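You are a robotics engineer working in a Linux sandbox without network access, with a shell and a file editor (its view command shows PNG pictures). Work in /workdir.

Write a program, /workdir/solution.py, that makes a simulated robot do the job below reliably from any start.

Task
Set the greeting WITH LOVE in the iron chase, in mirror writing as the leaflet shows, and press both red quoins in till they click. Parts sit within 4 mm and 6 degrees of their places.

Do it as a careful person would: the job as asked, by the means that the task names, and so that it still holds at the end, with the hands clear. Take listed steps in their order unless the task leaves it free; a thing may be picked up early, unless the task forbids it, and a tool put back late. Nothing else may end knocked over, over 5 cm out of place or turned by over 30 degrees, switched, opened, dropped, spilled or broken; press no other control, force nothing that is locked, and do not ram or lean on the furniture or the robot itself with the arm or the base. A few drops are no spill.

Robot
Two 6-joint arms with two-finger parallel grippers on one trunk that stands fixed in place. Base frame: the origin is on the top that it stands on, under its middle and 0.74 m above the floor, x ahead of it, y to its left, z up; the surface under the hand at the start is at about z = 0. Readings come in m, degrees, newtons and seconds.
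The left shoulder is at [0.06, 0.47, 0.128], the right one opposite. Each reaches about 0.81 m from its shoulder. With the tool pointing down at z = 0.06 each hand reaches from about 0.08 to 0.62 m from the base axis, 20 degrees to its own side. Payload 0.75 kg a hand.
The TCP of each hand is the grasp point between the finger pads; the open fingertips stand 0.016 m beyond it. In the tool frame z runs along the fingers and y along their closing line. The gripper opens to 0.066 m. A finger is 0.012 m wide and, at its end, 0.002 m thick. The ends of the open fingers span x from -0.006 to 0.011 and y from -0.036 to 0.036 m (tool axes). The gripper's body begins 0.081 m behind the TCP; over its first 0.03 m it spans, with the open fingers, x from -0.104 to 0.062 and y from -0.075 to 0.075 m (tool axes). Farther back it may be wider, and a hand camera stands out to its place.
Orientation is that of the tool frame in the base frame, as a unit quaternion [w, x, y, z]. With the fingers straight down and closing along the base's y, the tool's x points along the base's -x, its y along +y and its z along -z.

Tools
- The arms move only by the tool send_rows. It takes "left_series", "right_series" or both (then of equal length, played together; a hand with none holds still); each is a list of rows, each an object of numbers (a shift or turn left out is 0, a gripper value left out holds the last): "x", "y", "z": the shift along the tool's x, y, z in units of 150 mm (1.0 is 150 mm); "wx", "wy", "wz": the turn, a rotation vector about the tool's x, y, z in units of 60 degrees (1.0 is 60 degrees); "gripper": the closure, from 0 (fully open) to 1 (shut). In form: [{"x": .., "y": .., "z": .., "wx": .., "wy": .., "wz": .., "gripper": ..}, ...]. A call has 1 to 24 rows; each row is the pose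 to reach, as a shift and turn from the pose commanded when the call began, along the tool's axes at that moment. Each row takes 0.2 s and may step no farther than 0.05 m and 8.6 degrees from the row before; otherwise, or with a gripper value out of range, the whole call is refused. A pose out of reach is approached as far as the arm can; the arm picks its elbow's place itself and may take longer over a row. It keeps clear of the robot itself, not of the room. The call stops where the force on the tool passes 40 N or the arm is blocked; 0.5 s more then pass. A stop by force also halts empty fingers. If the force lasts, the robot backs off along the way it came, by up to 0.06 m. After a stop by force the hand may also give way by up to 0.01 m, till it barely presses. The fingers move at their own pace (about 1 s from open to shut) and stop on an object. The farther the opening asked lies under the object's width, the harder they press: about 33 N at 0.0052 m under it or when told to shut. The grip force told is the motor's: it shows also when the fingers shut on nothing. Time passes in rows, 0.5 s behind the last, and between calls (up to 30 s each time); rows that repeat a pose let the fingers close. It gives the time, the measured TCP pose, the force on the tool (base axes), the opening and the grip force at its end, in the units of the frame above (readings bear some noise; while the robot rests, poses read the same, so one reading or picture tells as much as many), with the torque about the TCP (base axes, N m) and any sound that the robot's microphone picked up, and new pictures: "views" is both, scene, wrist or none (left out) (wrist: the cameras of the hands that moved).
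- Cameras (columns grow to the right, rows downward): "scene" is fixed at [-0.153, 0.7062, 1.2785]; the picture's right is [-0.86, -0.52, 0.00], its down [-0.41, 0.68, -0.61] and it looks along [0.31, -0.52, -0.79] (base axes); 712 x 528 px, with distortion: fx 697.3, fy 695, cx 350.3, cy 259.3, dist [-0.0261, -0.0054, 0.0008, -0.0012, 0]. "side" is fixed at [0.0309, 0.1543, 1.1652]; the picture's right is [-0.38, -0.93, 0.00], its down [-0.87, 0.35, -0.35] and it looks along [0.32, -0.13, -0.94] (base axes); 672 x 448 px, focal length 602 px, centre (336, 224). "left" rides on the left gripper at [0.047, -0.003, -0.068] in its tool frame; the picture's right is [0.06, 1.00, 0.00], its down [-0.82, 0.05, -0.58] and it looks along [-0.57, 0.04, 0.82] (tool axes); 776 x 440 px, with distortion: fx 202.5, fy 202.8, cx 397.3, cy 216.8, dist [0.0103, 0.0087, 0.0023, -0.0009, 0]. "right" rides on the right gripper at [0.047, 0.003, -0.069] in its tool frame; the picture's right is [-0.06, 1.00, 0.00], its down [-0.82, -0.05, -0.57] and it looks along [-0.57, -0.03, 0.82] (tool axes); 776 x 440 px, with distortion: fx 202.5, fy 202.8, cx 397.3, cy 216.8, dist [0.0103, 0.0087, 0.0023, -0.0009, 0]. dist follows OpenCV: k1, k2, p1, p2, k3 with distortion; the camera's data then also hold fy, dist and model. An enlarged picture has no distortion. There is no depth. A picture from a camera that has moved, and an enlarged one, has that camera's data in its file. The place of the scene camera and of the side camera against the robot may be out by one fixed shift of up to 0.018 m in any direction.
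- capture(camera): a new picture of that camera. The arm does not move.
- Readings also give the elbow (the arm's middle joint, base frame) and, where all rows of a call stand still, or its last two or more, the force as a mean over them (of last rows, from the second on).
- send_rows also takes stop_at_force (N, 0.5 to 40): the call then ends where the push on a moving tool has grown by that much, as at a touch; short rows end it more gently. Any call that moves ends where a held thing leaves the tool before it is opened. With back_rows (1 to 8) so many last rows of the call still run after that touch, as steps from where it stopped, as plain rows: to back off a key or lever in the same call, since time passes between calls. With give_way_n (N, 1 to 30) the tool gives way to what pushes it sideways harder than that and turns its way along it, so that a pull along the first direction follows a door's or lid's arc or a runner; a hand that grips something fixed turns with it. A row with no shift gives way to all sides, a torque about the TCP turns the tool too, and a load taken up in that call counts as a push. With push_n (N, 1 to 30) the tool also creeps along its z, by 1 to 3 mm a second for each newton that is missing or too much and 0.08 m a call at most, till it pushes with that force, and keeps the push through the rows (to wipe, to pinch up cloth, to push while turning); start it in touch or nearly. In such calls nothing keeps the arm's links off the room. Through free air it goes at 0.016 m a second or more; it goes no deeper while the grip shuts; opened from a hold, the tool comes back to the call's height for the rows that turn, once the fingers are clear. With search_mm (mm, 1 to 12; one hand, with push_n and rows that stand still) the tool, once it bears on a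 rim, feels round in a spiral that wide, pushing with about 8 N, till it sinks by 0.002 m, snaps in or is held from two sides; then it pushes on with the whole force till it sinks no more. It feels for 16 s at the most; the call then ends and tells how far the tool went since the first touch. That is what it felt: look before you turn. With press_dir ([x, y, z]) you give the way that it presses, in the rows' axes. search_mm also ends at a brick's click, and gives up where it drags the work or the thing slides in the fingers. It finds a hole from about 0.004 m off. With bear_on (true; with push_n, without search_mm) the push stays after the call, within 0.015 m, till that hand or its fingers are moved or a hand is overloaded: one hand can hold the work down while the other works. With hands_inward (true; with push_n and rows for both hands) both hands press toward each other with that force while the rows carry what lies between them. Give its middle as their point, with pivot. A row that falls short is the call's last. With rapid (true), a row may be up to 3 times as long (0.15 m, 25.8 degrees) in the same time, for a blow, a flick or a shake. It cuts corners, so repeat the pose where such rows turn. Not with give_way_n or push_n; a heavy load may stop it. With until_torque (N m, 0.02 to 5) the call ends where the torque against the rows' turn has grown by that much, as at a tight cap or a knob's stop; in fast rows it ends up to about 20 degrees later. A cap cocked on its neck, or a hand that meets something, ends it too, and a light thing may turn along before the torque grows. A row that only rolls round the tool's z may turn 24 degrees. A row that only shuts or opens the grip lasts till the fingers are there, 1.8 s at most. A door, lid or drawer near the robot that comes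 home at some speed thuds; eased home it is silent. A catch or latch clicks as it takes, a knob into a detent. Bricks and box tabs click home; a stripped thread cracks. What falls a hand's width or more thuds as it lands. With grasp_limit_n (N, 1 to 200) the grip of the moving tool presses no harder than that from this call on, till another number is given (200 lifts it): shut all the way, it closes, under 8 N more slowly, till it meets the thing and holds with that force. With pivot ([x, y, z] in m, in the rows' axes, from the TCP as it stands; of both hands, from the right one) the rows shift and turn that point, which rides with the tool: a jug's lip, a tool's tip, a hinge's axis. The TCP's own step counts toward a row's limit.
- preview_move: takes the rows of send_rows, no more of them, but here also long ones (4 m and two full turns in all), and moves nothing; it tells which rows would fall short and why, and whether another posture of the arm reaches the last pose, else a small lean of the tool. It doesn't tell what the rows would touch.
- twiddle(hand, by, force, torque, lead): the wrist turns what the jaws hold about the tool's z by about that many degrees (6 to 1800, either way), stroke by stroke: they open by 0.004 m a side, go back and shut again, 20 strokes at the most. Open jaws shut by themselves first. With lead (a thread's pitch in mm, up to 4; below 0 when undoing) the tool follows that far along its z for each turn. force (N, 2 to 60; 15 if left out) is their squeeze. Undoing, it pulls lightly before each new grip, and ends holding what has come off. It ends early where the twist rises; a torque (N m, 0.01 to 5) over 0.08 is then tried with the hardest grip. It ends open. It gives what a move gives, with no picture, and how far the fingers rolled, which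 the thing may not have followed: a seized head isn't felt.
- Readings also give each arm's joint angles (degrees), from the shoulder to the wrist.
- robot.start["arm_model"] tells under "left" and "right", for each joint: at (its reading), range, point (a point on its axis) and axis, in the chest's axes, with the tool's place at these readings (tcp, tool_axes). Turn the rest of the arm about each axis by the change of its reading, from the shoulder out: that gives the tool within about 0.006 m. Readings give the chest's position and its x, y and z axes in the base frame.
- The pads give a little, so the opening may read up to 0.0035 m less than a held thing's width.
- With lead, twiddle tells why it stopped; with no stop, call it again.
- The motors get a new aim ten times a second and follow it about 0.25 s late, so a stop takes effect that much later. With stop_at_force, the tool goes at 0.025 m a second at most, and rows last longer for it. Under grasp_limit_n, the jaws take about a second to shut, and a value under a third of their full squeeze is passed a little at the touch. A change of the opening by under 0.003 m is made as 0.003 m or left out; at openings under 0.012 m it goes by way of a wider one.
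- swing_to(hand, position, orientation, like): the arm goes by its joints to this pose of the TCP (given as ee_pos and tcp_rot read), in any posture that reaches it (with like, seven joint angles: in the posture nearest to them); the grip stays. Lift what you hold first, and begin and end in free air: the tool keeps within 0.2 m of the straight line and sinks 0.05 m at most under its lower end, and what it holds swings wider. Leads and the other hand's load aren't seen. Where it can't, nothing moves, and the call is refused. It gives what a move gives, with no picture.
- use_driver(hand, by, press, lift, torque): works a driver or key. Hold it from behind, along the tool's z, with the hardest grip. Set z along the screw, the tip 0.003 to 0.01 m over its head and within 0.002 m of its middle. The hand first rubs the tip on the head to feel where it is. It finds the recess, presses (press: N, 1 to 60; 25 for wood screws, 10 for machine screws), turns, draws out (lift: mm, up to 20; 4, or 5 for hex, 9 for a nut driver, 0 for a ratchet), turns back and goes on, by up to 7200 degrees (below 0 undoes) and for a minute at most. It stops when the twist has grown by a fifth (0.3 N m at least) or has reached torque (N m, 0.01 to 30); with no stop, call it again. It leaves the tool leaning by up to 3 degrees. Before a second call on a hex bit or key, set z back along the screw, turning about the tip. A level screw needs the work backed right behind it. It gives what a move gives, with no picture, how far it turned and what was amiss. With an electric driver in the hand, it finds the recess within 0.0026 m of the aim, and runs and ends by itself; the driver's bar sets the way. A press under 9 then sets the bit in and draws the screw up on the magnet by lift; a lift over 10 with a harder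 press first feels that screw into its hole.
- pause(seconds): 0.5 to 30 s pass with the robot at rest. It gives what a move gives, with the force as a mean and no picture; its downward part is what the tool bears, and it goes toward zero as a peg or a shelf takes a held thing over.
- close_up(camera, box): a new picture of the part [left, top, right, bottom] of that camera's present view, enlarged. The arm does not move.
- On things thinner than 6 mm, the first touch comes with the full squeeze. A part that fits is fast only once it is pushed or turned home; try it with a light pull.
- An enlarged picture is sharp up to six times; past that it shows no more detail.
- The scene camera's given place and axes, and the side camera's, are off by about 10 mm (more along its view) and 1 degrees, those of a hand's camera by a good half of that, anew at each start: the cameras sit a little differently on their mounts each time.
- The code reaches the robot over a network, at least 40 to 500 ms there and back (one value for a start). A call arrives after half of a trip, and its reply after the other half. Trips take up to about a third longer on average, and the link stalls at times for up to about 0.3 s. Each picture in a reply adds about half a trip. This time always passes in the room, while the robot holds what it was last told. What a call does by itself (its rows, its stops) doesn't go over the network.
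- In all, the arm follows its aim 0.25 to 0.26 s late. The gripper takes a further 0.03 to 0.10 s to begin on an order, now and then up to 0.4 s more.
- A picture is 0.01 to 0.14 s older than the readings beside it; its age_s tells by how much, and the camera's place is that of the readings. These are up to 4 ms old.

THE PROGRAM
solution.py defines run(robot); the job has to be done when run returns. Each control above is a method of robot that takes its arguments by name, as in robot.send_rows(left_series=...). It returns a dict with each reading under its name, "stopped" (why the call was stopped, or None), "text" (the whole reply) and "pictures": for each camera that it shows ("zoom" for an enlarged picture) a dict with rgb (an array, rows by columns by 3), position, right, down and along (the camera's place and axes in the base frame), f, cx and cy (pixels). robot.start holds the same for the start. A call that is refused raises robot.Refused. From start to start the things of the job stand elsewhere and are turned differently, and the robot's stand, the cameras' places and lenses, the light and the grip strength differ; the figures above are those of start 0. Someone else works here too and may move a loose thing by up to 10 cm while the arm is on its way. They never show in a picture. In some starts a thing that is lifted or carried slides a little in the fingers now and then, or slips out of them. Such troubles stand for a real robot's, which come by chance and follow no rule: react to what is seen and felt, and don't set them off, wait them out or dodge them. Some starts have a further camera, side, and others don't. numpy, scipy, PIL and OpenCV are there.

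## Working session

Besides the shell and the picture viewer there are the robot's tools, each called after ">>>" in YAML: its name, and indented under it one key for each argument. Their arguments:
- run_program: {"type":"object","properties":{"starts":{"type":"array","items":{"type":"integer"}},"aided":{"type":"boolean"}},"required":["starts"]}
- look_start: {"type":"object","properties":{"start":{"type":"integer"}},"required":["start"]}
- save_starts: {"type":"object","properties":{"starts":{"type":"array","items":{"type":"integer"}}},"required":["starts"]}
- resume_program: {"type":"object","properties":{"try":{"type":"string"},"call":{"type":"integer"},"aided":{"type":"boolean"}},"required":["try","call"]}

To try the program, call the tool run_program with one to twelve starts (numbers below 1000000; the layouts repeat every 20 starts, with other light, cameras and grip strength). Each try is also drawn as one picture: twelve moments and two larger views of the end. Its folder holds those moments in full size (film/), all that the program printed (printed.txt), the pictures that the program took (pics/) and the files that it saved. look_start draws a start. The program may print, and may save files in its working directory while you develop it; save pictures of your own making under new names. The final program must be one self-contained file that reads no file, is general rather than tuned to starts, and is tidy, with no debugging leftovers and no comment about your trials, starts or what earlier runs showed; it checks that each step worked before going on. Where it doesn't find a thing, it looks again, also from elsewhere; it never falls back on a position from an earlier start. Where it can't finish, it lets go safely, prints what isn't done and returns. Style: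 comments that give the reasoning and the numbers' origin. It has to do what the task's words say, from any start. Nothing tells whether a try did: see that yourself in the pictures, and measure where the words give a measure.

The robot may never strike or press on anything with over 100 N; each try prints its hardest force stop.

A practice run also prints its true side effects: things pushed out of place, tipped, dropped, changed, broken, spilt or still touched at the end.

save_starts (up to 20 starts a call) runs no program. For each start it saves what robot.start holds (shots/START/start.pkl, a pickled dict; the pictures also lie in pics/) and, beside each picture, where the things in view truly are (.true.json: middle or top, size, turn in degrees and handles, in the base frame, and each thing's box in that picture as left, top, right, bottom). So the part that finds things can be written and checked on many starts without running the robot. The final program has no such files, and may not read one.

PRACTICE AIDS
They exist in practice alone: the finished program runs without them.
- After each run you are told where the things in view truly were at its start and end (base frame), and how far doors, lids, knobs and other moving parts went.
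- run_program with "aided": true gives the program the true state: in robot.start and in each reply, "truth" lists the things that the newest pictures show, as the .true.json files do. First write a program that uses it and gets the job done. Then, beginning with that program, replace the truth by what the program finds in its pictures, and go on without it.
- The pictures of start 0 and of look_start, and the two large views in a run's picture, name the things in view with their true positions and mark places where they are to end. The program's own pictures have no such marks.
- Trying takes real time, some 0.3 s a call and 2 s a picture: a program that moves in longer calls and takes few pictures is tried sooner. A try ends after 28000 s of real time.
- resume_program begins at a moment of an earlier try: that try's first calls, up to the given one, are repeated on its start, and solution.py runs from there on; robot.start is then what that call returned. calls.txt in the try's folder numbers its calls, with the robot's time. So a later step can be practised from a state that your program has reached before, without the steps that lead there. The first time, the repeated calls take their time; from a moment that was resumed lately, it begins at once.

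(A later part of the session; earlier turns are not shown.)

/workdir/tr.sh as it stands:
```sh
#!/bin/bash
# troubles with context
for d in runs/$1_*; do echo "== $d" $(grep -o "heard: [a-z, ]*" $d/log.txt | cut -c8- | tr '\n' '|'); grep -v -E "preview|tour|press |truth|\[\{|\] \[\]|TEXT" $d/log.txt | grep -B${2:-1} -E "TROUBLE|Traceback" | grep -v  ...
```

>>> run_program:
  starts: [31,32,34,35,38,39]
  aided: true

```text
start 31: the program ran to its end; ended at 1342 s after 977 calls; force stops 0; side effects: none; picture: runs/025_start31/film.png
truly, at the start (base frame, m): iron chase middle [0.35, -0.217, 0.017], turned -90.0 degrees; wooden spacing bar middle [0.485, -0.217, 0.023], turned -90.0 degrees; letter o block middle [0.252, -0.225, 0.021], turned 27.0 degrees; letter t block middle [0.347, 0.055, 0.021], turned -45.0 degrees; heart block middle [0.194, -0.033, 0.019], turned -144.0 degrees; letter w block middle [0.397, -0.074, 0.021], turned -88.0 degrees; letter e block middle [0.235, -0.149, 0.021], turned -65.0 degrees; letter v block middle [0.392, -0.433, 0.021], turned 72.0 degrees; letter h block middle [0.184, -0.344, 0.016], turned 176.0 degrees; letter l block middle [0.377, -0.494, 0.021], turned 32.0 degrees; hexagon block middle [0.505, -0.423, 0.021], turned 5.0 degrees; letter i block middle [0.474, -0.485, 0.021], turned 178.0 degrees; red spring quoin middle [0.205, -0.484, 0.019], turned 111.0 degrees; red spring quoin middle [0.552, -0.481, 0.019], turned 48.0 degrees; letter f block middle [0.344, -0.377, 0.021], turned -88.0 degrees; brown spacer strip middle [0.455, 0.387, 0.021], turned -90.0 degrees
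truly, at the end (base frame, m): iron chase middle [0.349, -0.219, 0.017], turned -90.0 degrees; wooden spacing bar middle [0.35, -0.218, 0.022], turned -90.0 degrees; letter o block middle [0.32, -0.234, 0.028], turned 90.0 degrees; letter t block middle [0.379, -0.235, 0.028], turned -90.0 degrees; heart block middle [0.32, -0.291, 0.028], turned -90.0 degrees; letter w block middle [0.379, -0.286, 0.028], turned -90.0 degrees; letter e block middle [0.32, -0.169, 0.028], turned -90.0 degrees; letter v block middle [0.32, -0.199, 0.028], turned -90.0 degrees; letter h block middle [0.379, -0.205, 0.028], turned -90.0 degrees; letter l block middle [0.32, -0.264, 0.028], turned -90.0 degrees; hexagon block middle [0.379, -0.173, 0.028], turned 90.0 degrees; letter i block middle [0.379, -0.258, 0.028], turned -90.0 degrees; red spring quoin middle [0.378, -0.143, 0.026], turned 90.0 degrees; red spring quoin middle [0.32, -0.143, 0.026], turned -91.0 degrees; green project board middle [0.38, -0.217, 0.009], turned -90.0 degrees; letter f block middle [0.344, -0.377, 0.021], turned -88.0 degrees
DONE 977 troubles 4

start 32: the program ran to its end; ended at 2022 s after 1448 calls; force stops 0; side effects: none; picture: runs/025_start32/film.png
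truly, at the start (base frame, m): iron chase middle [0.35, -0.217, 0.017], turned -90.0 degrees; wooden spacing bar middle [0.485, -0.217, 0.023], turned -90.0 degrees; letter o block middle [0.248, -0.053, 0.021], turned 61.0 degrees; letter t block middle [0.181, -0.311, 0.012], turned 13.0 degrees; heart block middle [0.357, -0.004, 0.021], turned 107.0 degrees; letter w block middle [0.225, -0.115, 0.021], turned 111.0 degrees; letter e block middle [0.416, 0.065, 0.021], turned 168.0 degrees; letter v block middle [0.535, -0.214, 0.021], turned 20.0 degrees; letter h block middle [0.208, -0.234, 0.021], turned -146.0 degrees; letter l block middle [0.236, -0.477, 0.021], turned 57.0 degrees; hexagon block middle [0.482, -0.43, 0.021], turned -155.0 degrees; letter i block middle [0.381, -0.499, 0.021], turned -51.0 degrees; red spring quoin middle [0.46, -0.499, 0.019], turned 90.0 degrees; red spring quoin middle [0.226, -0.415, 0.019], turned -11.0 degrees; letter f block middle [0.344, -0.377, 0.021], turned -88.0 degrees; brown spacer strip middle [0.455, 0.387, 0.021], turned -90.0 degrees
truly, at the end (base frame, m): iron chase middle [0.35, -0.218, 0.017], turned -90.0 degrees; wooden spacing bar middle [0.351, -0.218, 0.022], turned 90.0 degrees; letter o block middle [0.321, -0.233, 0.028], turned 90.0 degrees; letter t block middle [0.38, -0.235, 0.028], turned -90.0 degrees; heart block middle [0.32, -0.29, 0.028], turned -90.0 degrees; letter w block middle [0.379, -0.285, 0.028], turned -90.0 degrees; letter e block middle [0.321, -0.168, 0.028], turned -90.0 degrees; letter v block middle [0.321, -0.198, 0.028], turned -90.0 degrees; letter h block middle [0.38, -0.205, 0.028], turned -90.0 degrees; letter l block middle [0.321, -0.263, 0.028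], turned -90.0 degrees; hexagon block middle [0.38, -0.172, 0.028], turned -90.0 degrees; letter i block middle [0.379, -0.257, 0.028], turned -90.0 degrees; red spring quoin middle [0.38, -0.142, 0.026], turned 90.0 degrees; red spring quoin middle [0.321, -0.142, 0.026], turned -90.0 degrees; brown spacer strip middle [0.455, 0.387, 0.021], turned -90.0 degrees; teal back cover middle [0.35, 0.387, 0.037], turned -90.0 degrees
Traceback (most recent call last):
  File "solution.py", line 2012, in run
    job.work(); print('DONE', _S['n'], 'troubles', _S.get('tr',0))
    ~~~~~~~~^^
  File "solution.py", line 1961, in work
    raise Trouble('no headway')
<run_path>.Trouble: no headway

start 34: the program ran to its end; ended at 1322 s after 1038 calls; force stops 0; side effects: none; picture: runs/025_start34/film.png
truly, at the start (base frame, m): iron chase middle [0.35, -0.217, 0.017], turned -90.0 degrees; wooden spacing bar middle [0.485, -0.217, 0.023], turned -90.0 degrees; letter o block middle [0.235, -0.071, 0.021], turned 27.0 degrees; letter t block middle [0.372, 0.075, 0.018], turned 54.0 degrees; heart block middle [0.177, -0.218, 0.012], turned 68.0 degrees; letter w block middle [0.39, 0.016, 0.021], turned 170.0 degrees; letter e block middle [0.471, 0.029, 0.021], turned -73.0 degrees; letter v block middle [0.315, -0.054, 0.021], turned -110.0 degrees; letter h block middle [0.236, -0.209, 0.021], turned 168.0 degrees; letter l block middle [0.194, -0.335, 0.019], turned -47.0 degrees; hexagon block middle [0.219, -0.274, 0.021], turned -111.0 degrees; letter i block middle [0.491, -0.335, 0.021], turned 87.0 degrees; red spring quoin middle [0.217, -0.45, 0.019], turned -73.0 degrees; red spring quoin middle [0.37, -0.461, 0.019], turned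 -63.0 degrees; brown spacer strip middle [0.455, 0.387, 0.021], turned -90.0 degrees; letter f block middle [0.344, -0.377, 0.021], turned -88.0 degrees
truly, at the end (base frame, m): iron chase middle [0.35, -0.218, 0.017], turned -90.0 degrees; wooden spacing bar middle [0.35, -0.218, 0.022], turned -90.0 degrees; letter o block middle [0.321, -0.233, 0.028], turned -90.0 degrees; letter t block middle [0.379, -0.234, 0.028], turned -90.0 degrees; heart block middle [0.32, -0.29, 0.028], turned -90.0 degrees; letter w block middle [0.379, -0.285, 0.028], turned -90.0 degrees; letter e block middle [0.321, -0.168, 0.028], turned -90.0 degrees; letter v block middle [0.321, -0.198, 0.028], turned -90.0 degrees; letter h block middle [0.379, -0.204, 0.028], turned 90.0 degrees; letter l block middle [0.321, -0.263, 0.028], turned -90.0 degrees; hexagon block middle [0.379, -0.172, 0.028], turned -90.0 degrees; letter i block middle [0.379, -0.257, 0.028], turned -90.0 degrees; red spring quoin middle [0.379, -0.142, 0.026], turned -90.0 degrees; red spring quoin middle [0.321, -0.142, 0.026], turned -90.0 degrees; green project board middle [0.38, -0.217, 0.009], turned -90.0 degrees; letter f block middle [0.344, -0.377, 0.021], turned -88.0 degrees
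DONE 1038 troubles 3

start 35: the program ran to its end; ended at 1076 s after 806 calls; force stops 0; side effects: none; picture: runs/025_start35/film.png
truly, at the start (base frame, m): iron chase middle [0.35, -0.217, 0.017], turned -90.0 degrees; wooden spacing bar middle [0.485, -0.217, 0.023], turned -90.0 degrees; letter o block middle [0.485, 0.006, 0.021], turned 160.0 degrees; letter t block middle [0.217, -0.285, 0.021], turned 15.0 degrees; heart block middle [0.335, 0.047, 0.021], turned 48.0 degrees; letter w block middle [0.187, -0.133, 0.018], turned 39.0 degrees; letter e block middle [0.433, 0.015, 0.021], turned -4.0 degrees; letter v block middle [0.392, -0.432, 0.021], turned 125.0 degrees; letter h block middle [0.253, -0.216, 0.021], turned -101.0 degrees; letter l block middle [0.484, -0.398, 0.021], turned 67.0 degrees; hexagon block middle [0.156, -0.294, 0.012], turned -133.0 degrees; letter i block middle [0.413, -0.498, 0.021], turned 126.0 degrees; red spring quoin middle [0.29, -0.422, 0.019], turned -87.0 degrees; red spring quoin middle [0.469, -0.484, 0.019], turned 92.0 degrees; brown spacer strip middle [0.455, 0.387, 0.021], turned -90.0 degrees; letter f block middle [0.344, -0.377, 0.021], turned -88.0 degrees
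truly, at the end (base frame, m): iron chase middle [0.35, -0.218, 0.017], turned -90.0 degrees; wooden spacing bar middle [0.35, -0.218, 0.022], turned -90.0 degrees; letter o block middle [0.32, -0.233, 0.028], turned -90.0 degrees; letter t block middle [0.379, -0.234, 0.028], turned -90.0 degrees; heart block middle [0.32, -0.29, 0.028], turned -90.0 degrees; letter w block middle [0.379, -0.285, 0.028], turned -90.0 degrees; letter e block middle [0.32, -0.168, 0.028], turned -90.0 degrees; letter v block middle [0.32, -0.198, 0.028], turned -90.0 degrees; letter h block middle [0.379, -0.204, 0.028], turned 90.0 degrees; letter l block middle [0.321, -0.263, 0.028], turned -90.0 degrees; hexagon block middle [0.379, -0.172, 0.028], turned -90.0 degrees; letter i block middle [0.379, -0.257, 0.028], turned 90.0 degrees; red spring quoin middle [0.379, -0.142, 0.026], turned 90.0 degrees; red spring quoin middle [0.321, -0.142, 0.026], turned 91.0 degrees; green project board middle [0.38, -0.217, 0.009], turned -90.0 degrees; letter f block middle [0.344, -0.377, 0.021], turned -88.0 degrees
DONE 806 troubles 3

start 38: the program ran to its end; ended at 1151 s after 729 calls; force stops 0; side effects: none; picture: runs/025_start38/film.png
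truly, at the start (base frame, m): iron chase middle [0.35, -0.217, 0.017], turned -90.0 degrees; wooden spacing bar middle [0.485, -0.217, 0.023], turned -90.0 degrees; letter o block middle [0.196, -0.064, 0.02], turned 48.0 degrees; letter t block middle [0.22, -0.127, 0.021], turned 169.0 degrees; heart block middle [0.273, -0.055, 0.021], turned 100.0 degrees; letter w block middle [0.335, -0.071, 0.021], turned 100.0 degrees; letter e block middle [0.444, 0.065, 0.021], turned -72.0 degrees; letter v block middle [0.439, -0.486, 0.021], turned -50.0 degrees; letter h block middle [0.335, -0.47, 0.021], turned -173.0 degrees; letter l block middle [0.215, -0.281, 0.021], turned 15.0 degrees; hexagon block middle [0.206, -0.384, 0.021], turned 34.0 degrees; letter i block middle [0.536, -0.214, 0.021], turned 155.0 degrees; red spring quoin middle [0.217, -0.465, 0.019], turned 8.0 degrees; red spring quoin middle [0.424, -0.403, 0.019], turned -136.0 degrees; letter k block middle [0.27, 0.018, 0.021], turned -85.0 degrees; brown spacer strip middle [0.305, 0.192, 0.021], turned -90.0 degrees
truly, at the end (base frame, m): iron chase middle [0.35, -0.217, 0.017], turned -90.0 degrees; wooden spacing bar middle [0.35, -0.217, 0.022], turned -90.0 degrees; letter o block middle [0.32, -0.233, 0.028], turned 90.0 degrees; letter t block middle [0.379, -0.234, 0.028], turned -90.0 degrees; heart block middle [0.321, -0.29, 0.028], turned -90.0 degrees; letter w block middle [0.379, -0.285, 0.028], turned -90.0 degrees; letter e block middle [0.32, -0.168, 0.028], turned -90.0 degrees; letter v block middle [0.32, -0.198, 0.028], turned -90.0 degrees; letter h block middle [0.379, -0.204, 0.028], turned 90.0 degrees; letter l block middle [0.32, -0.263, 0.028], turned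 -90.0 degrees; hexagon block middle [0.379, -0.171, 0.028], turned 90.0 degrees; letter i block middle [0.379, -0.256, 0.028], turned 90.0 degrees; red spring quoin middle [0.379, -0.142, 0.026], turned 90.0 degrees; red spring quoin middle [0.321, -0.142, 0.026], turned -90.0 degrees; green project board middle [0.38, -0.217, 0.009], turned -90.0 degrees; letter f block middle [0.344, -0.377, 0.021], turned -88.0 degrees
DONE 729 troubles 2

start 39: the program ran to its end; ended at 1345 s after 848 calls; force stops 0; side effects: none; picture: runs/025_start39/film.png
truly, at the start (base frame, m): iron chase middle [0.35, -0.217, 0.017], turned -90.0 degrees; wooden spacing bar middle [0.485, -0.217, 0.023], turned -90.0 degrees; letter o block middle [0.135, -0.185, 0.012], turned 152.0 degrees; letter t block middle [0.474, 0.016, 0.021], turned -178.0 degrees; heart block middle [0.273, -0.076, 0.021], turned 15.0 degrees; letter w block middle [0.228, -0.141, 0.021], turned 109.0 degrees; letter e block middle [0.354, -0.054, 0.021], turned -140.0 degrees; letter v block middle [0.235, -0.446, 0.021], turned 166.0 degrees; letter h block middle [0.222, -0.218, 0.021], turned 163.0 degrees; letter l block middle [0.108, -0.348, 0.012], turned 175.0 degrees; hexagon block middle [0.235, -0.361, 0.021], turned -138.0 degrees; letter i block middle [0.441, -0.317, 0.021], turned 177.0 degrees; red spring quoin middle [0.53, -0.414, 0.019], turned -126.0 degrees; red spring quoin middle [0.339, -0.493, 0.019], turned 74.0 degrees; letter f block middle [0.344, -0.377, 0.021], turned -88.0 degrees; brown spacer strip middle [0.455, 0.387, 0.021], turned -90.0 degrees
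truly, at the end (base frame, m): iron chase middle [0.35, -0.218, 0.017], turned -90.0 degrees; wooden spacing bar middle [0.35, -0.218, 0.022], turned -90.0 degrees; letter o block middle [0.32, -0.233, 0.028], turned 90.0 degrees; letter t block middle [0.379, -0.234, 0.028], turned -90.0 degrees; heart block middle [0.32, -0.29, 0.028], turned -90.0 degrees; letter w block middle [0.379, -0.285, 0.028], turned -90.0 degrees; letter e block middle [0.32, -0.168, 0.028], turned -90.0 degrees; letter v block middle [0.32, -0.198, 0.028], turned -90.0 degrees; letter h block middle [0.379, -0.204, 0.028], turned 90.0 degrees; letter l block middle [0.32, -0.263, 0.028], turned -90.0 degrees; hexagon block middle [0.379, -0.172, 0.028], turned -90.0 degrees; letter i block middle [0.379, -0.257, 0.028], turned -90.0 degrees; red spring quoin middle [0.32, -0.142, 0.026], turned 90.0 degrees; red spring quoin middle [0.379, -0.142, 0.026], turned 89.0 degrees; green project board middle [0.38, -0.217, 0.009], turned -90.0 degrees; letter f block middle [0.344, -0.377, 0.021], turned -88.0 degrees
DONE 848 troubles 3
```

```bash
cd /workdir && ./tr.sh 025 1
```

```text
== runs/025_start31 snap|snap|pop|snap|
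[179] take T [0. 1. 0.] 15 [ 0.    0.   15.04] 48.0 0.97 [ 0.08 -0.91 -0.73 -3.    0.65 -0.01]
[179] TROUBLE that grip is out of reach
[515] gripped 32.4 33.0 [ 0.27 -0.7   0.75  0.02  0.07 -0.02]
[517] TROUBLE the arm stopped: stopped in row 6 (right hand): the held thing left the tool; the commanded pose is now the measured one
[576] gripped 32.4 33.0 [ 0.32 -0.46 -1.24  0.04  0.03 -0.09]
[581] TROUBLE the arm stopped: stopped in row 5 (right hand): the held thing left the tool; the commanded pose is now the measured one
[852] take quoin [0. 1. 0.] 45 [0.  0.  9.5] 47.0 0.92 [  0.     0.14  18.27 180.    -0.    -0.  ]
[852] TROUBLE it is no longer as it was seen
== runs/025_start32 snap|snap|
[462] take E [-1.  0.  0.] 15 [ 0.    0.   15.04] 41.0 0.94 [-0.47  0.93  1.16  1.18  1.06 -0.07]
[467] TROUBLE a pose is out of reach
[739] in [ 0.27  1.76  6.31  0.04  0.46 -0.25] [-2.3, 0.8, 11.1]
[740] TROUBLE it does not go in
[940] gripped 0.0 24.0 [ 0.18 -0.13 -0.15 -0.11 -0.04  0.12]
[941] TROUBLE the grip has the wrong width
[966] gripped 0.0 24.0 [-0.11 -0.2  -1.01 -0.14  0.16 -0.02]
[967] TROUBLE the grip has the wrong width
[1028] gripped 0.0 24.0 [ 0.03 -0.05  0.49  0.11 -0.01  0.02]
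[1029] TROUBLE the grip has the wrong width
[1052] gripped 0.0 24.0 [ 0.09  0.2   0.46  0.07  0.04 -0.3 ]
[1053] TROUBLE the grip has the wrong width
[1077] gripped 0.0 24.0 [-0.09 -1.19 -0.94 -0.24  0.11 -0.05]
[1078] TROUBLE the grip has the wrong width
[1165] gripped 0.0 24.0 [ 0.33 -0.65 -0.98  0.01  0.13  0.06]
[1166] TROUBLE the grip has the wrong width
[1208] take bar [-0. -1.  0.] 30 [0.  0.  6.5] 38.0 0.3 [ 0.    2.31 -0.3  -0.04 -0.   -1.22]
[1208] TROUBLE it is no longer as it was seen
[1261] gripped 0.0 24.0 [-0.51 -0.98 -2.39 -0.28  0.18 -0.02]
[1262] TROUBLE the grip has the wrong width
[1353] down [2.54 0.15 4.2 ] [9.2, 19.4, 1.3]
[1353] TROUBLE the fingers did not get round it
[1407] gripped 0.0 24.0 [ 0.4  -0.12 -1.02 -0.08 -0.    0.19]
[1408] TROUBLE the grip has the wrong width
[1418] bar fit 0.81 0.78
[1448] TROUBLE no way to take hold of it
[1448] Traceback (most recent call last):
== runs/025_start34 snap|snap|
[69] TROUBLE the views of the chase do not agree
[138] TROUBLE the views of the chase do not agree
[477] take L [-0. -1.  0.] 30 [ 0.  0. 16.] 43.0 0.91 [-0.84 -0.01  0.47  0.07 -0.12  0.16]
[483] TROUBLE the arm stopped: out of reach
== runs/025_start35 snap|snap|
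[408] down [1.44 0.27 4.56] [15.0, 16.1, 0.5]
[408] TROUBLE the fingers did not get round it
[562] down [ 2.02 -1.52  3.61] [0.8, 2.4, -0.4]
[562] TROUBLE the fingers did not get round it
[630] gripped 32.2 33.0 [-0.07  0.9  -0.13  0.14 -0.06 -0.23]
[632] TROUBLE the arm stopped: stopped in row 7 (right hand): the held thing left the tool; the commanded pose is now the measured one
== runs/025_start38 snap|snap|
[255] held 0.0 [-0.18 -0.39  0.04  2.74  0.26  1.84]
[255] TROUBLE it is not seen in the fingers
[261] TROUBLE the arm stopped: stopped in row 10 (right hand): the held thing left the tool; the commanded pose is now the measured one
== runs/025_start39 snap|snap|
[191] take T [0. 1. 0.] 30 [ 0.  0. 16.] 48.0 -1.01 [ 1.73 -5.17  7.39  0.18  4.26 -2.12]
[191] TROUBLE it is no longer as it was seen
[336] seated heart 0.99 [-0.59  0.07  0.5   0.75 -0.33  0.14]
[336] TROUBLE no place to look from
[341] TROUBLE no place to look from
```

```bash
cd /workdir; f() { grep -v -E "preview|tour|press " $1 | awk -v a=$2 -v b=$3 '{n=substr($1,2)+0; if(n>=a&&n<=b) print}' | cut -c1-165; }; f runs/025_start32/log.txt 690 945; echo; grep tour runs/025_start34/log.txt | tr '\n' ' '
```

```text
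[692] inspect quoin [ 234.21 -418.41   25.5 ] True 0.98 0
[696] take quoin [-0. -1.  0.] 0 [ 0.   0.  14.5] 47.0 0.98 [-0.23 -0.1  -0.31  0.05 -0.14  0.01]
[697]    truth in chase [ 197. -124.   10.] yaw 79.0 tilt 0 mine [ 197.96 -122.01   10.58] 259 0 chase [0.35, -0.218, 0.017] -90.0
[704] down [0.61 0.08 1.17] [1.6, 1.6, -3.2]
[705] gripped 32.2 33.0 [-0.65  0.07  1.17 -0.05  0.19  0.04]
[712] chase [ 0.12  0.29  0.36 -0.02 -0.08  0.05]
[713] held 0.85 [ 2.19  0.47  1.92 -0.31  0.41  0.07]
[713]    truth in chase [-76. -33.  50.] yaw 180.0 tilt 10 mine [-75.64 -32.28  53.99] 0 10 chase [0.35, -0.218, 0.017] -90.0
[719] in [ 0.35  1.97  6.67  0.4   0.67 -0.26] [-5.9, -3.3, 8.1]
[723] chase [-0.5   0.42  0.04 -0.09 -0.24 -0.39]
[724] held 0.84 [ 2.12  0.26  1.63 -0.06 -0.09  0.42]
[724]    truth in chase [-80. -32.  50.] yaw 179.0 tilt 10 mine [-76.46 -31.13  55.21] 0 10 chase [0.35, -0.218, 0.017] -90.0
[730] in [ 2.37  1.75  8.18  0.19  0.24 -0.16] [-5.9, -4.0, 13.6]
[734] chase [ 0.24  0.21  0.62 -0.03 -0.1   0.15]
[735] held 0.88 [-2.42 -0.07 -1.2  -0.13  0.44 -0.36]
[735]    truth in chase [-82. -32.  49.] yaw 179.0 tilt 10 mine [-77.34 -29.99  55.52] 0 10 chase [0.35, -0.218, 0.017] -90.0
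[739] in [ 0.27  1.76  6.31  0.04  0.46 -0.25] [-2.3, 0.8, 11.1]
[740] TROUBLE it does not go in
[759] inspect quoin [344.2  -67.94  23.99] True 0.97 0
[763] take quoin [0. 1. 0.] 0 [ 0.   0.  14.5] 47.0 0.98 [ 0.51  0.39 -0.35 -0.07  0.15 -0.06]
[764]    truth in chase [-154.  -20.   10.] yaw -89.0 tilt 0 mine [-153.75  -19.8    10.97] 91 0 chase [0.35, -0.218, 0.017] -90.0
[772] down [-0.64  0.39 -0.9 ] [0.2, 0.4, 0.0]
[773] gripped 32.2 33.0 [-0.63 -0.35 -0.9   0.17 -0.03  0.11]
[779] chase [ 0.08  0.09  0.55 -0.09 -0.26 -0.05]
[780] held 0.82 [ 0.21 -0.   -0.71  0.1   0.02  0.18]
[780]    truth in chase [-77. -32.  53.] yaw 0.0 tilt 10 mine [-76.74 -32.13  53.21] 0 10 chase [0.35, -0.218, 0.017] -90.0
[786] in [-0.74  1.41  2.42  0.11  0.53 -0.02] [-5.0, -1.8, 3.6]
[791] seated quoin 0.97 [-2.38  0.31  1.29 -0.1   0.46 -0.09]
[791]    truth in chase [-76. -29.  18.] yaw 0.0 tilt 0 mine [-75.95 -29.28  17.79] 0 0 chase [0.35, -0.218, 0.017] -90.0
[801]    TEXT send_rows None [0.324, -0.15, 0.0534] [-2.0, -2.5, 13.4] 0.0 ['heard: snap']
[810] seated bar 0.77 [-0.3   1.11  0.24 -0.17  0.06  0.25]
[810] seated W 0.98 [-0.6   0.46  0.75 -1.28  0.01 -0.04]
[810] seated I 0.98 [-0.62  0.25  0.93 -1.08 -0.12  0.17]
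[810] seated T 0.98 [-0.6   0.31  0.49 -0.94 -0.18  0.09]
[810] seated H 0.98 [-0.56  0.19  0.81 -1.32  1.45  0.31]
[810] seated hexagon 0.94 [-0.02 -0.38  2.96 -1.39  1.16  0.07]
[810] seated heart 0.0 [ 0.48  0.55 -0.28 -1.75  2.62  0.61]
[810] seated L 0.98 [-0.46  0.46  1.3   0.84 -0.42  0.12]
[810] seated O 0.98 [-0.38  0.45  0.91 -0.46  0.25  0.07]
[810] seated V 0.98 [-0.34  0.33  0.88  0.41  1.59  0.06]
[810] seated E 0.98 [-0.33  0.49  0.98 -1.18  1.99 -0.05]
[810] seated quoin 1.0 [-1.48 -0.46  1.77  0.23 -0.08 -0.08]
[810] seated quoin 0.85 [-1.46  0.37  1.11 -0.1   0.5   0.51]
[815] seated bar 0.4 [ 0.47  0.55  0.65 -0.17  0.06  0.47]
[815] seated heart 0.98 [ 0.31  0.53 -0.38 -1.65  1.56 -0.23]
[820] inspect bar [ 360.69 -221.88   21.98] False 0.89 0
[820] bar fit 0.65 0.56
[825] inspect bar [ 360.69 -221.88   21.98] False 0.89 0
[825] bar fit 0.55 0.87
[834] inspect bar [ 362.  -221.    20.5] False 0.65 0
[834] bar fit 0.65 0.49
[839] inspect bar [ 362.  -221.    20.5] False 0.65 0
[839] bar fit 0.55 0.61
[853] inspect bar [ 362.  -221.    20.5] False 0.61 0
[853] bar fit 0.64 0.56
[858] inspect bar [ 362.  -221.    20.5] False 0.61 0
[858] bar fit 0.54 0.88
[891] inspect bar [479.   64.   20.5] False 0.57 0
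[891] bar fit 0.7 0.76
[891] bar fit 0.41 0.48
[896] inspect bar [479.   64.   20.5] False 0.57 0
[896] bar fit 0.76 0.77
[930] take bar [0. 1. 0.] 45 [0. 0. 7.] 38.0 0.51 [ 0.01 -3.78  0.32 -0.15 -0.    1.15]
[931]    truth in chase [ 0.  1. 13.] yaw 180.0 tilt 0 mine [-274.07  103.06   71.72] 91 0 chase [0.35, -0.218, 0.017] -90.0
[939] down [ 0.01  0.12 -0.23] [-7.4, -13.9, -2.4]
[940] gripped 0.0 24.0 [ 0.18 -0.13 -0.15 -0.11 -0.04  0.12]
[941] TROUBLE the grip has the wrong width

[33] tour 0.59 1.92 [37] tour 0.93 2.55 [41] tour 0.66 5.76 [45] tour 0.79 7.27 [49] tour 0.99 7.69 [53] tour 0.53 8.48 [57] tour 0.87 8.72 [61] tour 0.97 8.76 [65] tour 0.87 9.97 [69] tour 0.86 10.82 [102] tour 0.57 1.73 [106] tour 0.94 2.25 [110] tour 0.65 5.16 [114] tour 0.79 7.21 [118] tour 1.0 7.51 [122] tour 0.53 8.63 [126] tour 0.87 8.84 [130] tour 0.96 8.8 [134] tour 0.89 9.92 [138] tour 0.76 10.66 [171] tour 0.91 0.36 [175] tour 0.95 0.47 [179] tour 0.86 0.49 [183] tour 0.79 0.69 [187] tour 0.98 0.73 [191] tour 0.88 0.81 [195] tour 0.87 0.93 [199] tour 0.97 0.92 [203] tour 0.88 0.96 [209] tour 0.95 0.96 
```

```bash
cd /workdir/src && wc -l p?_*.py && cat p1_geo.py p2_arm.py
```

```text
    93 p1_geo.py
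   261 p2_arm.py
    84 p3_view.py
   165 p4_shapes.py
   370 p5_find.py
   483 p6_table.py
   514 p7_job.py
  1970 total
"""Set WITH LOVE in the iron chase and press both quoins home.

The right arm does all the work and its hand camera all the looking. Lengths are in
mm and angles in radians; a pose is a 4 x 4 matrix in the base frame.
"""
import itertools

import cv2
import numpy as np
from scipy.optimize import least_squares
from scipy.spatial.transform import Rotation

DEG = np.pi / 180
X, Y, Z = np.eye(3)
DOWN = np.diag([-1.0, 1.0, -1.0])   # tool axes with the fingers straight down
inv = np.linalg.inv
norm = np.linalg.norm


class Trouble(Exception):
    """A step did not work out; the message says which."""


# ---------------------------------------------------------------- geometry

def turn(vector):
    return cv2.Rodrigues(np.asarray(vector, float))[0]


def turn_of(rotation):
    return Rotation.from_matrix(rotation).as_rotvec()


def pose(place=(0, 0, 0), rotation=np.eye(3)):
    result = np.eye(4)
    result[:3, :3], result[:3, 3] = rotation, place
    return result


def twist(six):
    """The pose made of a shift and a rotation vector."""
    return pose(six[:3], turn(six[3:]))


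def twist_of(frame):
    return np.r_[frame[:3, 3], turn_of(frame[:3, :3])]


def apply(frame, points):
    return np.asarray(points, float) @ frame[:3, :3].T + frame[:3, 3]


def unit(vector):
    return vector / (norm(vector, axis=-1, keepdims=True) + 1e-12)


def squared_up(columns):
    """The rotation nearest to three rounded axes."""
    u, _, v = np.linalg.svd(np.column_stack(columns))
    return u @ v


def wrapped(angle):
    return (angle + np.pi) % (2 * np.pi) - np.pi


def yaw_of(frame):
    return np.arctan2(frame[1, 0], frame[0, 0])


def tilt_of(frame):
    return np.arccos(np.clip(frame[2, 2], -1, 1))


def nearest_axis(vector):
    return np.sign(vector) * np.eye(3)[np.abs(vector).argmax()]


def sighted(eye, points, level):
    """Where the lines from the eye through the points meet a level plane."""
    return eye + (points - eye) * (level - eye[2]) / (points[..., 2:] - eye[2])


def corners(low, high):
    return np.array(list(itertools.product(*zip(low, high))), float)


def box_skin(low, high, spacing):
    ticks = [np.linspace(a, b, int((b - a) / spacing) + 2) for a, b in zip(low, high)]
    points = np.array(list(itertools.product(*ticks)))
    return points[((points == low) | (points == high)).any(1)]


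# ---------------------------------------------------------------- the arm

JOINTS = [0, 1, 3, 4, 5, 6]     # of the seven readings, the third is a dummy
# Rows stay well inside the 50 mm and 8.6 degrees allowed, as friction leads come on top.
ROW_SHIFT, ROW_TURN = 32.0, 6.3 * DEG
# First guesses, from slow command ramps: half of each joint's dead band, and its sag for each N m.
DEAD_BAND = np.array([0.32, 0.58, 0.38, 0.16, 0.16, 0.24]) * DEG
SAG = np.array([0, -0.13, -0.13, -0.33, -0.2, 0]) * DEG
STIFFNESS = np.array([43, 265, 227, 78, 37, 10.4]) * 1000     # N mm a radian, from pressing on the table


class Arm:
    """The right arm: its kinematics, their calibration, and moves that beat friction.

    Three poses differ: the commanded one, the one read from the motors (joints q) and
    the true one. Callers deal in true poses only.
    """

    def __init__(self, robot):
        self.robot = robot
        start = robot.start
        model = start['arm_model']['right']
        chest = np.array(start['chest position']) * 1000
        points = np.array(model['point'])[JOINTS] * 1000 + chest
        tool = pose(np.array(model['tcp']) * 1000 + chest, squared_up(model['tool_axes']))
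        self.shoulder, self.foot = points[1], points[1] * (1, 1, 0)
        self.upper, self.fore = norm(points[2] - points[1]), norm(points[4] - points[2])
        self.hand = norm(tool[:3, 3] - points[4])
        # The upper arm is cranked: the elbow stands ahead of the shoulder's reading.
        at = np.array(model['at'])[JOINTS] * DEG
        elbow = (points[2] - points[1]) @ turn(at[0] * Z)
        self.crank = np.arctan2(elbow[0], elbow[2]) - at[1]
        self.limits = np.array(model['range'])[JOINTS] * DEG
        self.told_mount = inv(tool) @ camera_pose(start['pictures']['right'])
        self.errors = np.zeros(21)      # joint offsets, camera mount, give under load, footing
        # Per joint, command minus reading = [1, load, direction] . friction: a Kalman filter.
        self.friction = np.c_[np.zeros(6), SAG, DEAD_BAND]
        self.doubt = np.array([np.diag([0.25, 0.08, 0.12]) ** 2 * DEG ** 2] * 6)
        self.mat_tint = -0.5            # log red over green of the mat in this hand's camera
        self.clicks = 0                 # catches heard to take, less those heard to let go
        self.take(start)
        self.command, self.in_step = self.chain(self.q)[0], False

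    def chain(self, q):
        """Tool pose, joint axes and joint places for the joint angles q."""
        waist = turn(q[0] * Z)
        elbow = self.shoulder + waist @ turn((q[1] + self.crank) * Y)[:, 2] * self.upper
        fore = waist @ turn((q[1] + q[2]) * Y)
        wrist = elbow + fore[:, 2] * self.fore
        rolled = fore @ turn(q[3] * Z)
        hand = rolled @ turn(q[4] * Y) @ turn(q[5] * Z)
        axes = np.array([Z, waist[:, 1], waist[:, 1], fore[:, 2], rolled[:, 1], hand[:, 2]])
        places = np.array([self.shoulder, self.shoulder, elbow, wrist, wrist, wrist])
        return pose(wrist + hand[:, 2] * self.hand, hand), axes, places

    def joints(self, tool):
        """Joint angles for a tool pose, elbow up and wrist unflipped; None if too far."""
        wrist = tool[:3, 3] - tool[:3, 2] * self.hand - self.shoulder
        span = norm(wrist)
        bend = (span ** 2 - self.upper ** 2 - self.fore ** 2) / (2 * self.upper * self.fore)
        if abs(bend) >= 1:
            return None
        bend = np.arccos(bend)
        upper = (np.arctan2(np.hypot(*wrist[:2]), wrist[2])
                 - np.arctan2(self.fore * np.sin(bend), self.upper + self.fore * np.cos(bend)))
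        waist = np.arctan2(wrist[1], wrist[0])
        rest = (turn(waist * Z) @ turn((upper + bend) * Y)).T @ tool[:3, :3]
        return np.array([waist, upper - self.crank, bend + self.crank,
                         np.arctan2(rest[1, 2], rest[0, 2]), np.arccos(np.clip(rest[2, 2], -1, 1)),
                         np.arctan2(rest[2, 1], -rest[2, 0])])

    def load(self, q):
        """Gravity's torque on each joint in N m, from rough masses of the three links."""
        tool, axes, places = self.chain(q)
        masses = ((1, 0.8, (places[1] + places[2]) / 2), (2, 0.9, (places[2] + places[3]) / 2),
                  (5, 1.0, apply(tool, (-15, 0, -115))))
        torque = np.zeros(6)
        for last, kilos, centre in masses:
            lever = (centre - places[:last + 1]) / 1000
            torque[:last + 1] += kilos * 9.81 * (axes[:last + 1, 1] * lever[:, 0]
                                                 - axes[:last + 1, 0] * lever[:, 1])
        return torque

    def misreading(self, q):
        return self.errors[:6] + self.errors[12:18] * self.load(q)

    def tool(self, q=None):
        q = self.q if q is None else q
        return self.footing() @ self.chain(q + self.misreading(q))[0]

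    def footing(self):
        """How the arm's foot stands askew, and above its told height."""
        return pose(self.foot + self.errors[20] * Z, turn(np.r_[self.errors[18:20], 0])) @ pose(-self.foot)

    def mount(self):
        return self.told_mount @ twist(self.errors[6:12])

    def solve(self, tool):
        """The readings at which the tool truly has this pose; None if it is out of range."""
        q = self.joints(inv(self.footing()) @ tool)
        if q is None:
            return None
        q = wrapped(q - self.misreading(q - self.misreading(q)))
        # 3 degrees inside the limits, and short of the stretched elbow and straight wrist.
        inside = (q > self.limits[:, 0] + 3 * DEG) & (q < self.limits[:, 1] - 3 * DEG)
        usable = q[2] > self.crank + 14 * DEG and q[4] > 12 * DEG and abs(q[3]) < 75 * DEG
        return q if inside.all() and usable else None

    def jacobian(self, q, point):
        _, axes, places = self.chain(q)
        return np.r_[np.cross(axes, point - places).T, axes.T]

    def take(self, reply):
        """Note a reply's readings; the position refines the coarser joint angles."""
        self.reply = reply
        heard = reply['text'].partition('heard:')[2]
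        self.clicks += heard.count('snap') + heard.count('click') - heard.count('pop')
        q = np.array(reply['right_joint angles'])[JOINTS] * DEG
        place = self.chain(q)[0][:3, 3]
        slope = self.jacobian(q, place)[:3]
        miss = np.array(reply['right_ee_pos']) * 1000 - place
        self.q = q + slope.T @ np.linalg.solve(slope @ slope.T + 100 ** 2 * np.eye(3), miss)
        self.opening = reply['right_gripper_width'] * 1000

    def lead(self, q, direction=np.zeros(6)):
        """How far the command must lie past q for the joints to get there."""
        return (self.friction * np.c_[np.ones(6), self.load(q), direction]).sum(1)

    def learn(self, q, direction, seen):
        """Update the friction model with the command-minus-reading seen after a free move."""
        features = np.c_[np.ones(6), self.load(q), direction]
        for j in np.flatnonzero(np.abs(direction) == 1):
            self.doubt[j, 0, 0] += (0.025 * DEG) ** 2     # the offset wanders with posture
            spread = self.doubt[j] @ features[j]
            gain = spread / (features[j] @ spread + (0.13 * DEG) ** 2)
            miss = seen[j] - features[j] @ self.friction[j]
            self.friction[j] += gain * np.clip(miss, -0.5 * DEG, 0.5 * DEG)
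            self.doubt[j] -= np.outer(gain, spread)

    def keep_in_step(self):
        """Rows are relative to the command, so where that is unknown, pin it down by an absolute move."""
        if self.in_step:
            return
        goal = self.chain(self.q + self.lead(self.q))[0]
        x, y, z, w = Rotation.from_matrix(goal[:3, :3]).as_quat()
        self.take(self.robot.swing_to(hand='right', position=list(goal[:3, 3] / 1000),
                                      orientation=[w, x, y, z],
                                      like=list(self.reply['right_joint angles'])))
        self.command, self.in_step = goal, True

    def rows(self, commands, opening=None):
        """Rows for a series of commands; their turns run on smoothly past half a circle."""
        rows, spin = [], np.zeros(3)
        for command in commands:
            shift, short = np.split(twist_of(inv(self.command) @ command), 2)
            spin = min(short, short - 2 * np.pi * unit(short), key=lambda vector: norm(vector - spin))
            rows.append(dict(zip(('x', 'y', 'z', 'wx', 'wy', 'wz'), np.r_[shift / 150, spin / (60 * DEG)].tolist())))
        return rows if opening is None else [dict(row, gripper=closure(opening)) for row in rows]

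    def allows(self, path):
        """Whether the robot would follow these postures, for it keeps a wide berth round itself."""
        # Near a full circle a row's turn loses its meaning, so the preview ends before that.
        path = list(itertools.takewhile(lambda q: abs(q[5] - q[0] - self.q[5] + self.q[0]) < 280 * DEG, path))
        rows = self.rows([self.chain(q + self.lead(q))[0] for q in path[::-(len(path) // 24 + 1)][::-1]])
        return 'fall short' not in self.robot.preview_move(right_series=rows)['text']

    def play(self, aims, opening=None):
        """Send joint aims as rows."""
        commands = [self.chain(aim)[0] for aim in aims]
        while commands:
            # 20 rows keep a call's whole turn under half a circle.
            batch, commands = commands[:20], commands[20:]
            self.take(self.robot.send_rows(right_series=self.rows(batch, opening)))
            self.command = batch[-1]
            if self.reply['stopped'] or 'out of reach' in self.reply['text']:
                self.command, self.in_step = self.chain(self.q + self.lead(self.q))[0], False
                raise Trouble('the arm stopped: ' + (self.reply['stopped'] or 'out of reach'))

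    def between(self, start, end, pace):
        """Postures from start to end, a row apart, that keep the TCP on a straight line."""
        first, last = (self.chain(q)[0][:3, 3] for q in (start, end))
        count = int(norm(last - first) / pace) + 1
        while True:
            path = [start]
            for share in np.arange(1, count) / count:
                q = start + share * (end - start)
                exact = self.joints(pose(first + share * (last - first), self.chain(q)[0][:3, :3]))
                usable = exact is not None and np.abs(wrapped(exact - q)).max() < 40 * DEG
                path.append(q + wrapped(exact - q) if usable else q)
            poses = [self.chain(q)[0] for q in path + [end]]
            steps = np.array([twist_of(inv(a) @ b) for a, b in zip(poses, poses[1:])])
            excess = max(norm(steps[:, :3], axis=1).max() / ROW_SHIFT,
                         norm(steps[:, 3:], axis=1).max() / ROW_TURN)
            if excess <= 1:
                return path[1:] + [end]
            if count > 300:
                raise Trouble('no smooth path')
            count = int(count * excess) + 1

    def path(self, postures, pace=ROW_SHIFT):
        path = [self.q]
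        for q in postures:
            path += self.between(path[-1], q, pace)
        return path

    def drive(self, postures, pace=ROW_SHIFT, opening=None, free=True):
        """Pass through the postures, leading each joint by its dead band.

        At the end the command goes back to the middle of the band, which stops the creep.
        """
        path = self.path(postures, pace)
        aims = []
        for before, q in zip(path, path[1:]):
            direction = np.clip((q - before) / (0.02 * DEG), -1, 1)
            aims.append(q + self.lead(q, direction))
        self.play(aims + [aims[-1]] * 2 + [q + self.lead(q)], opening)
        if free and self.in_step:
            self.learn(self.q, direction, aims[-1] - self.q)

    def posture(self, tool, force=(0, 0, 0)):
        """The aim that holds the tool at this pose while its tips push with the force (N)."""
        q = self.solve(tool)
        if q is None:
            raise Trouble('a pose is out of reach')
        return q + self.jacobian(q, apply(tool, FINGERTIP))[:3].T @ force / STIFFNESS

    def move(self, *goals, **options):
        self.drive([self.posture(goal) for goal in goals], **options)

    def trim(self, goal, point=(0, 0, 16), within=0.35, tries=6):
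        """Bring a point of the tool, and the tool's roll, accurately to the goal pose.

        The two middle wrist joints slip in jumps of 0.4 degrees (1.4 mm at the tips), so
        they stay put unless they are far out, and the other four make up for them.
        """
        for _ in range(tries):
            now = self.tool()
            miss = np.r_[apply(goal, point) - apply(now, point), turn_of(goal[:3, :3] @ now[:3, :3].T)]
            slope = self.jacobian(self.q, apply(now, point))
            change = np.linalg.solve(slope, miss)
            active = np.abs(change) > np.array([0, 0, 0, 0.8, 0.8, 0.2]) * DEG
            if norm(miss[:3]) < within and not active[3:].any():
                break
            weights = np.r_[1, 1, 1, [10] * 3]
            change = np.zeros(6)
            change[active] = np.linalg.lstsq(slope[:, active] * weights[:, None], miss * weights, rcond=None)[0]
            self.drive([self.q + change])

    def set_opening(self, opening):
        self.take(self.robot.send_rows(right_series=[{'gripper': closure(opening)}] * 3))


def closure(opening):
    return float(np.clip(1 - opening / 66, 0, 1))


def camera_pose(picture):
    return pose(np.array(picture['position']) * 1000,
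                squared_up([picture['right'], picture['down'], picture['along']]))
```

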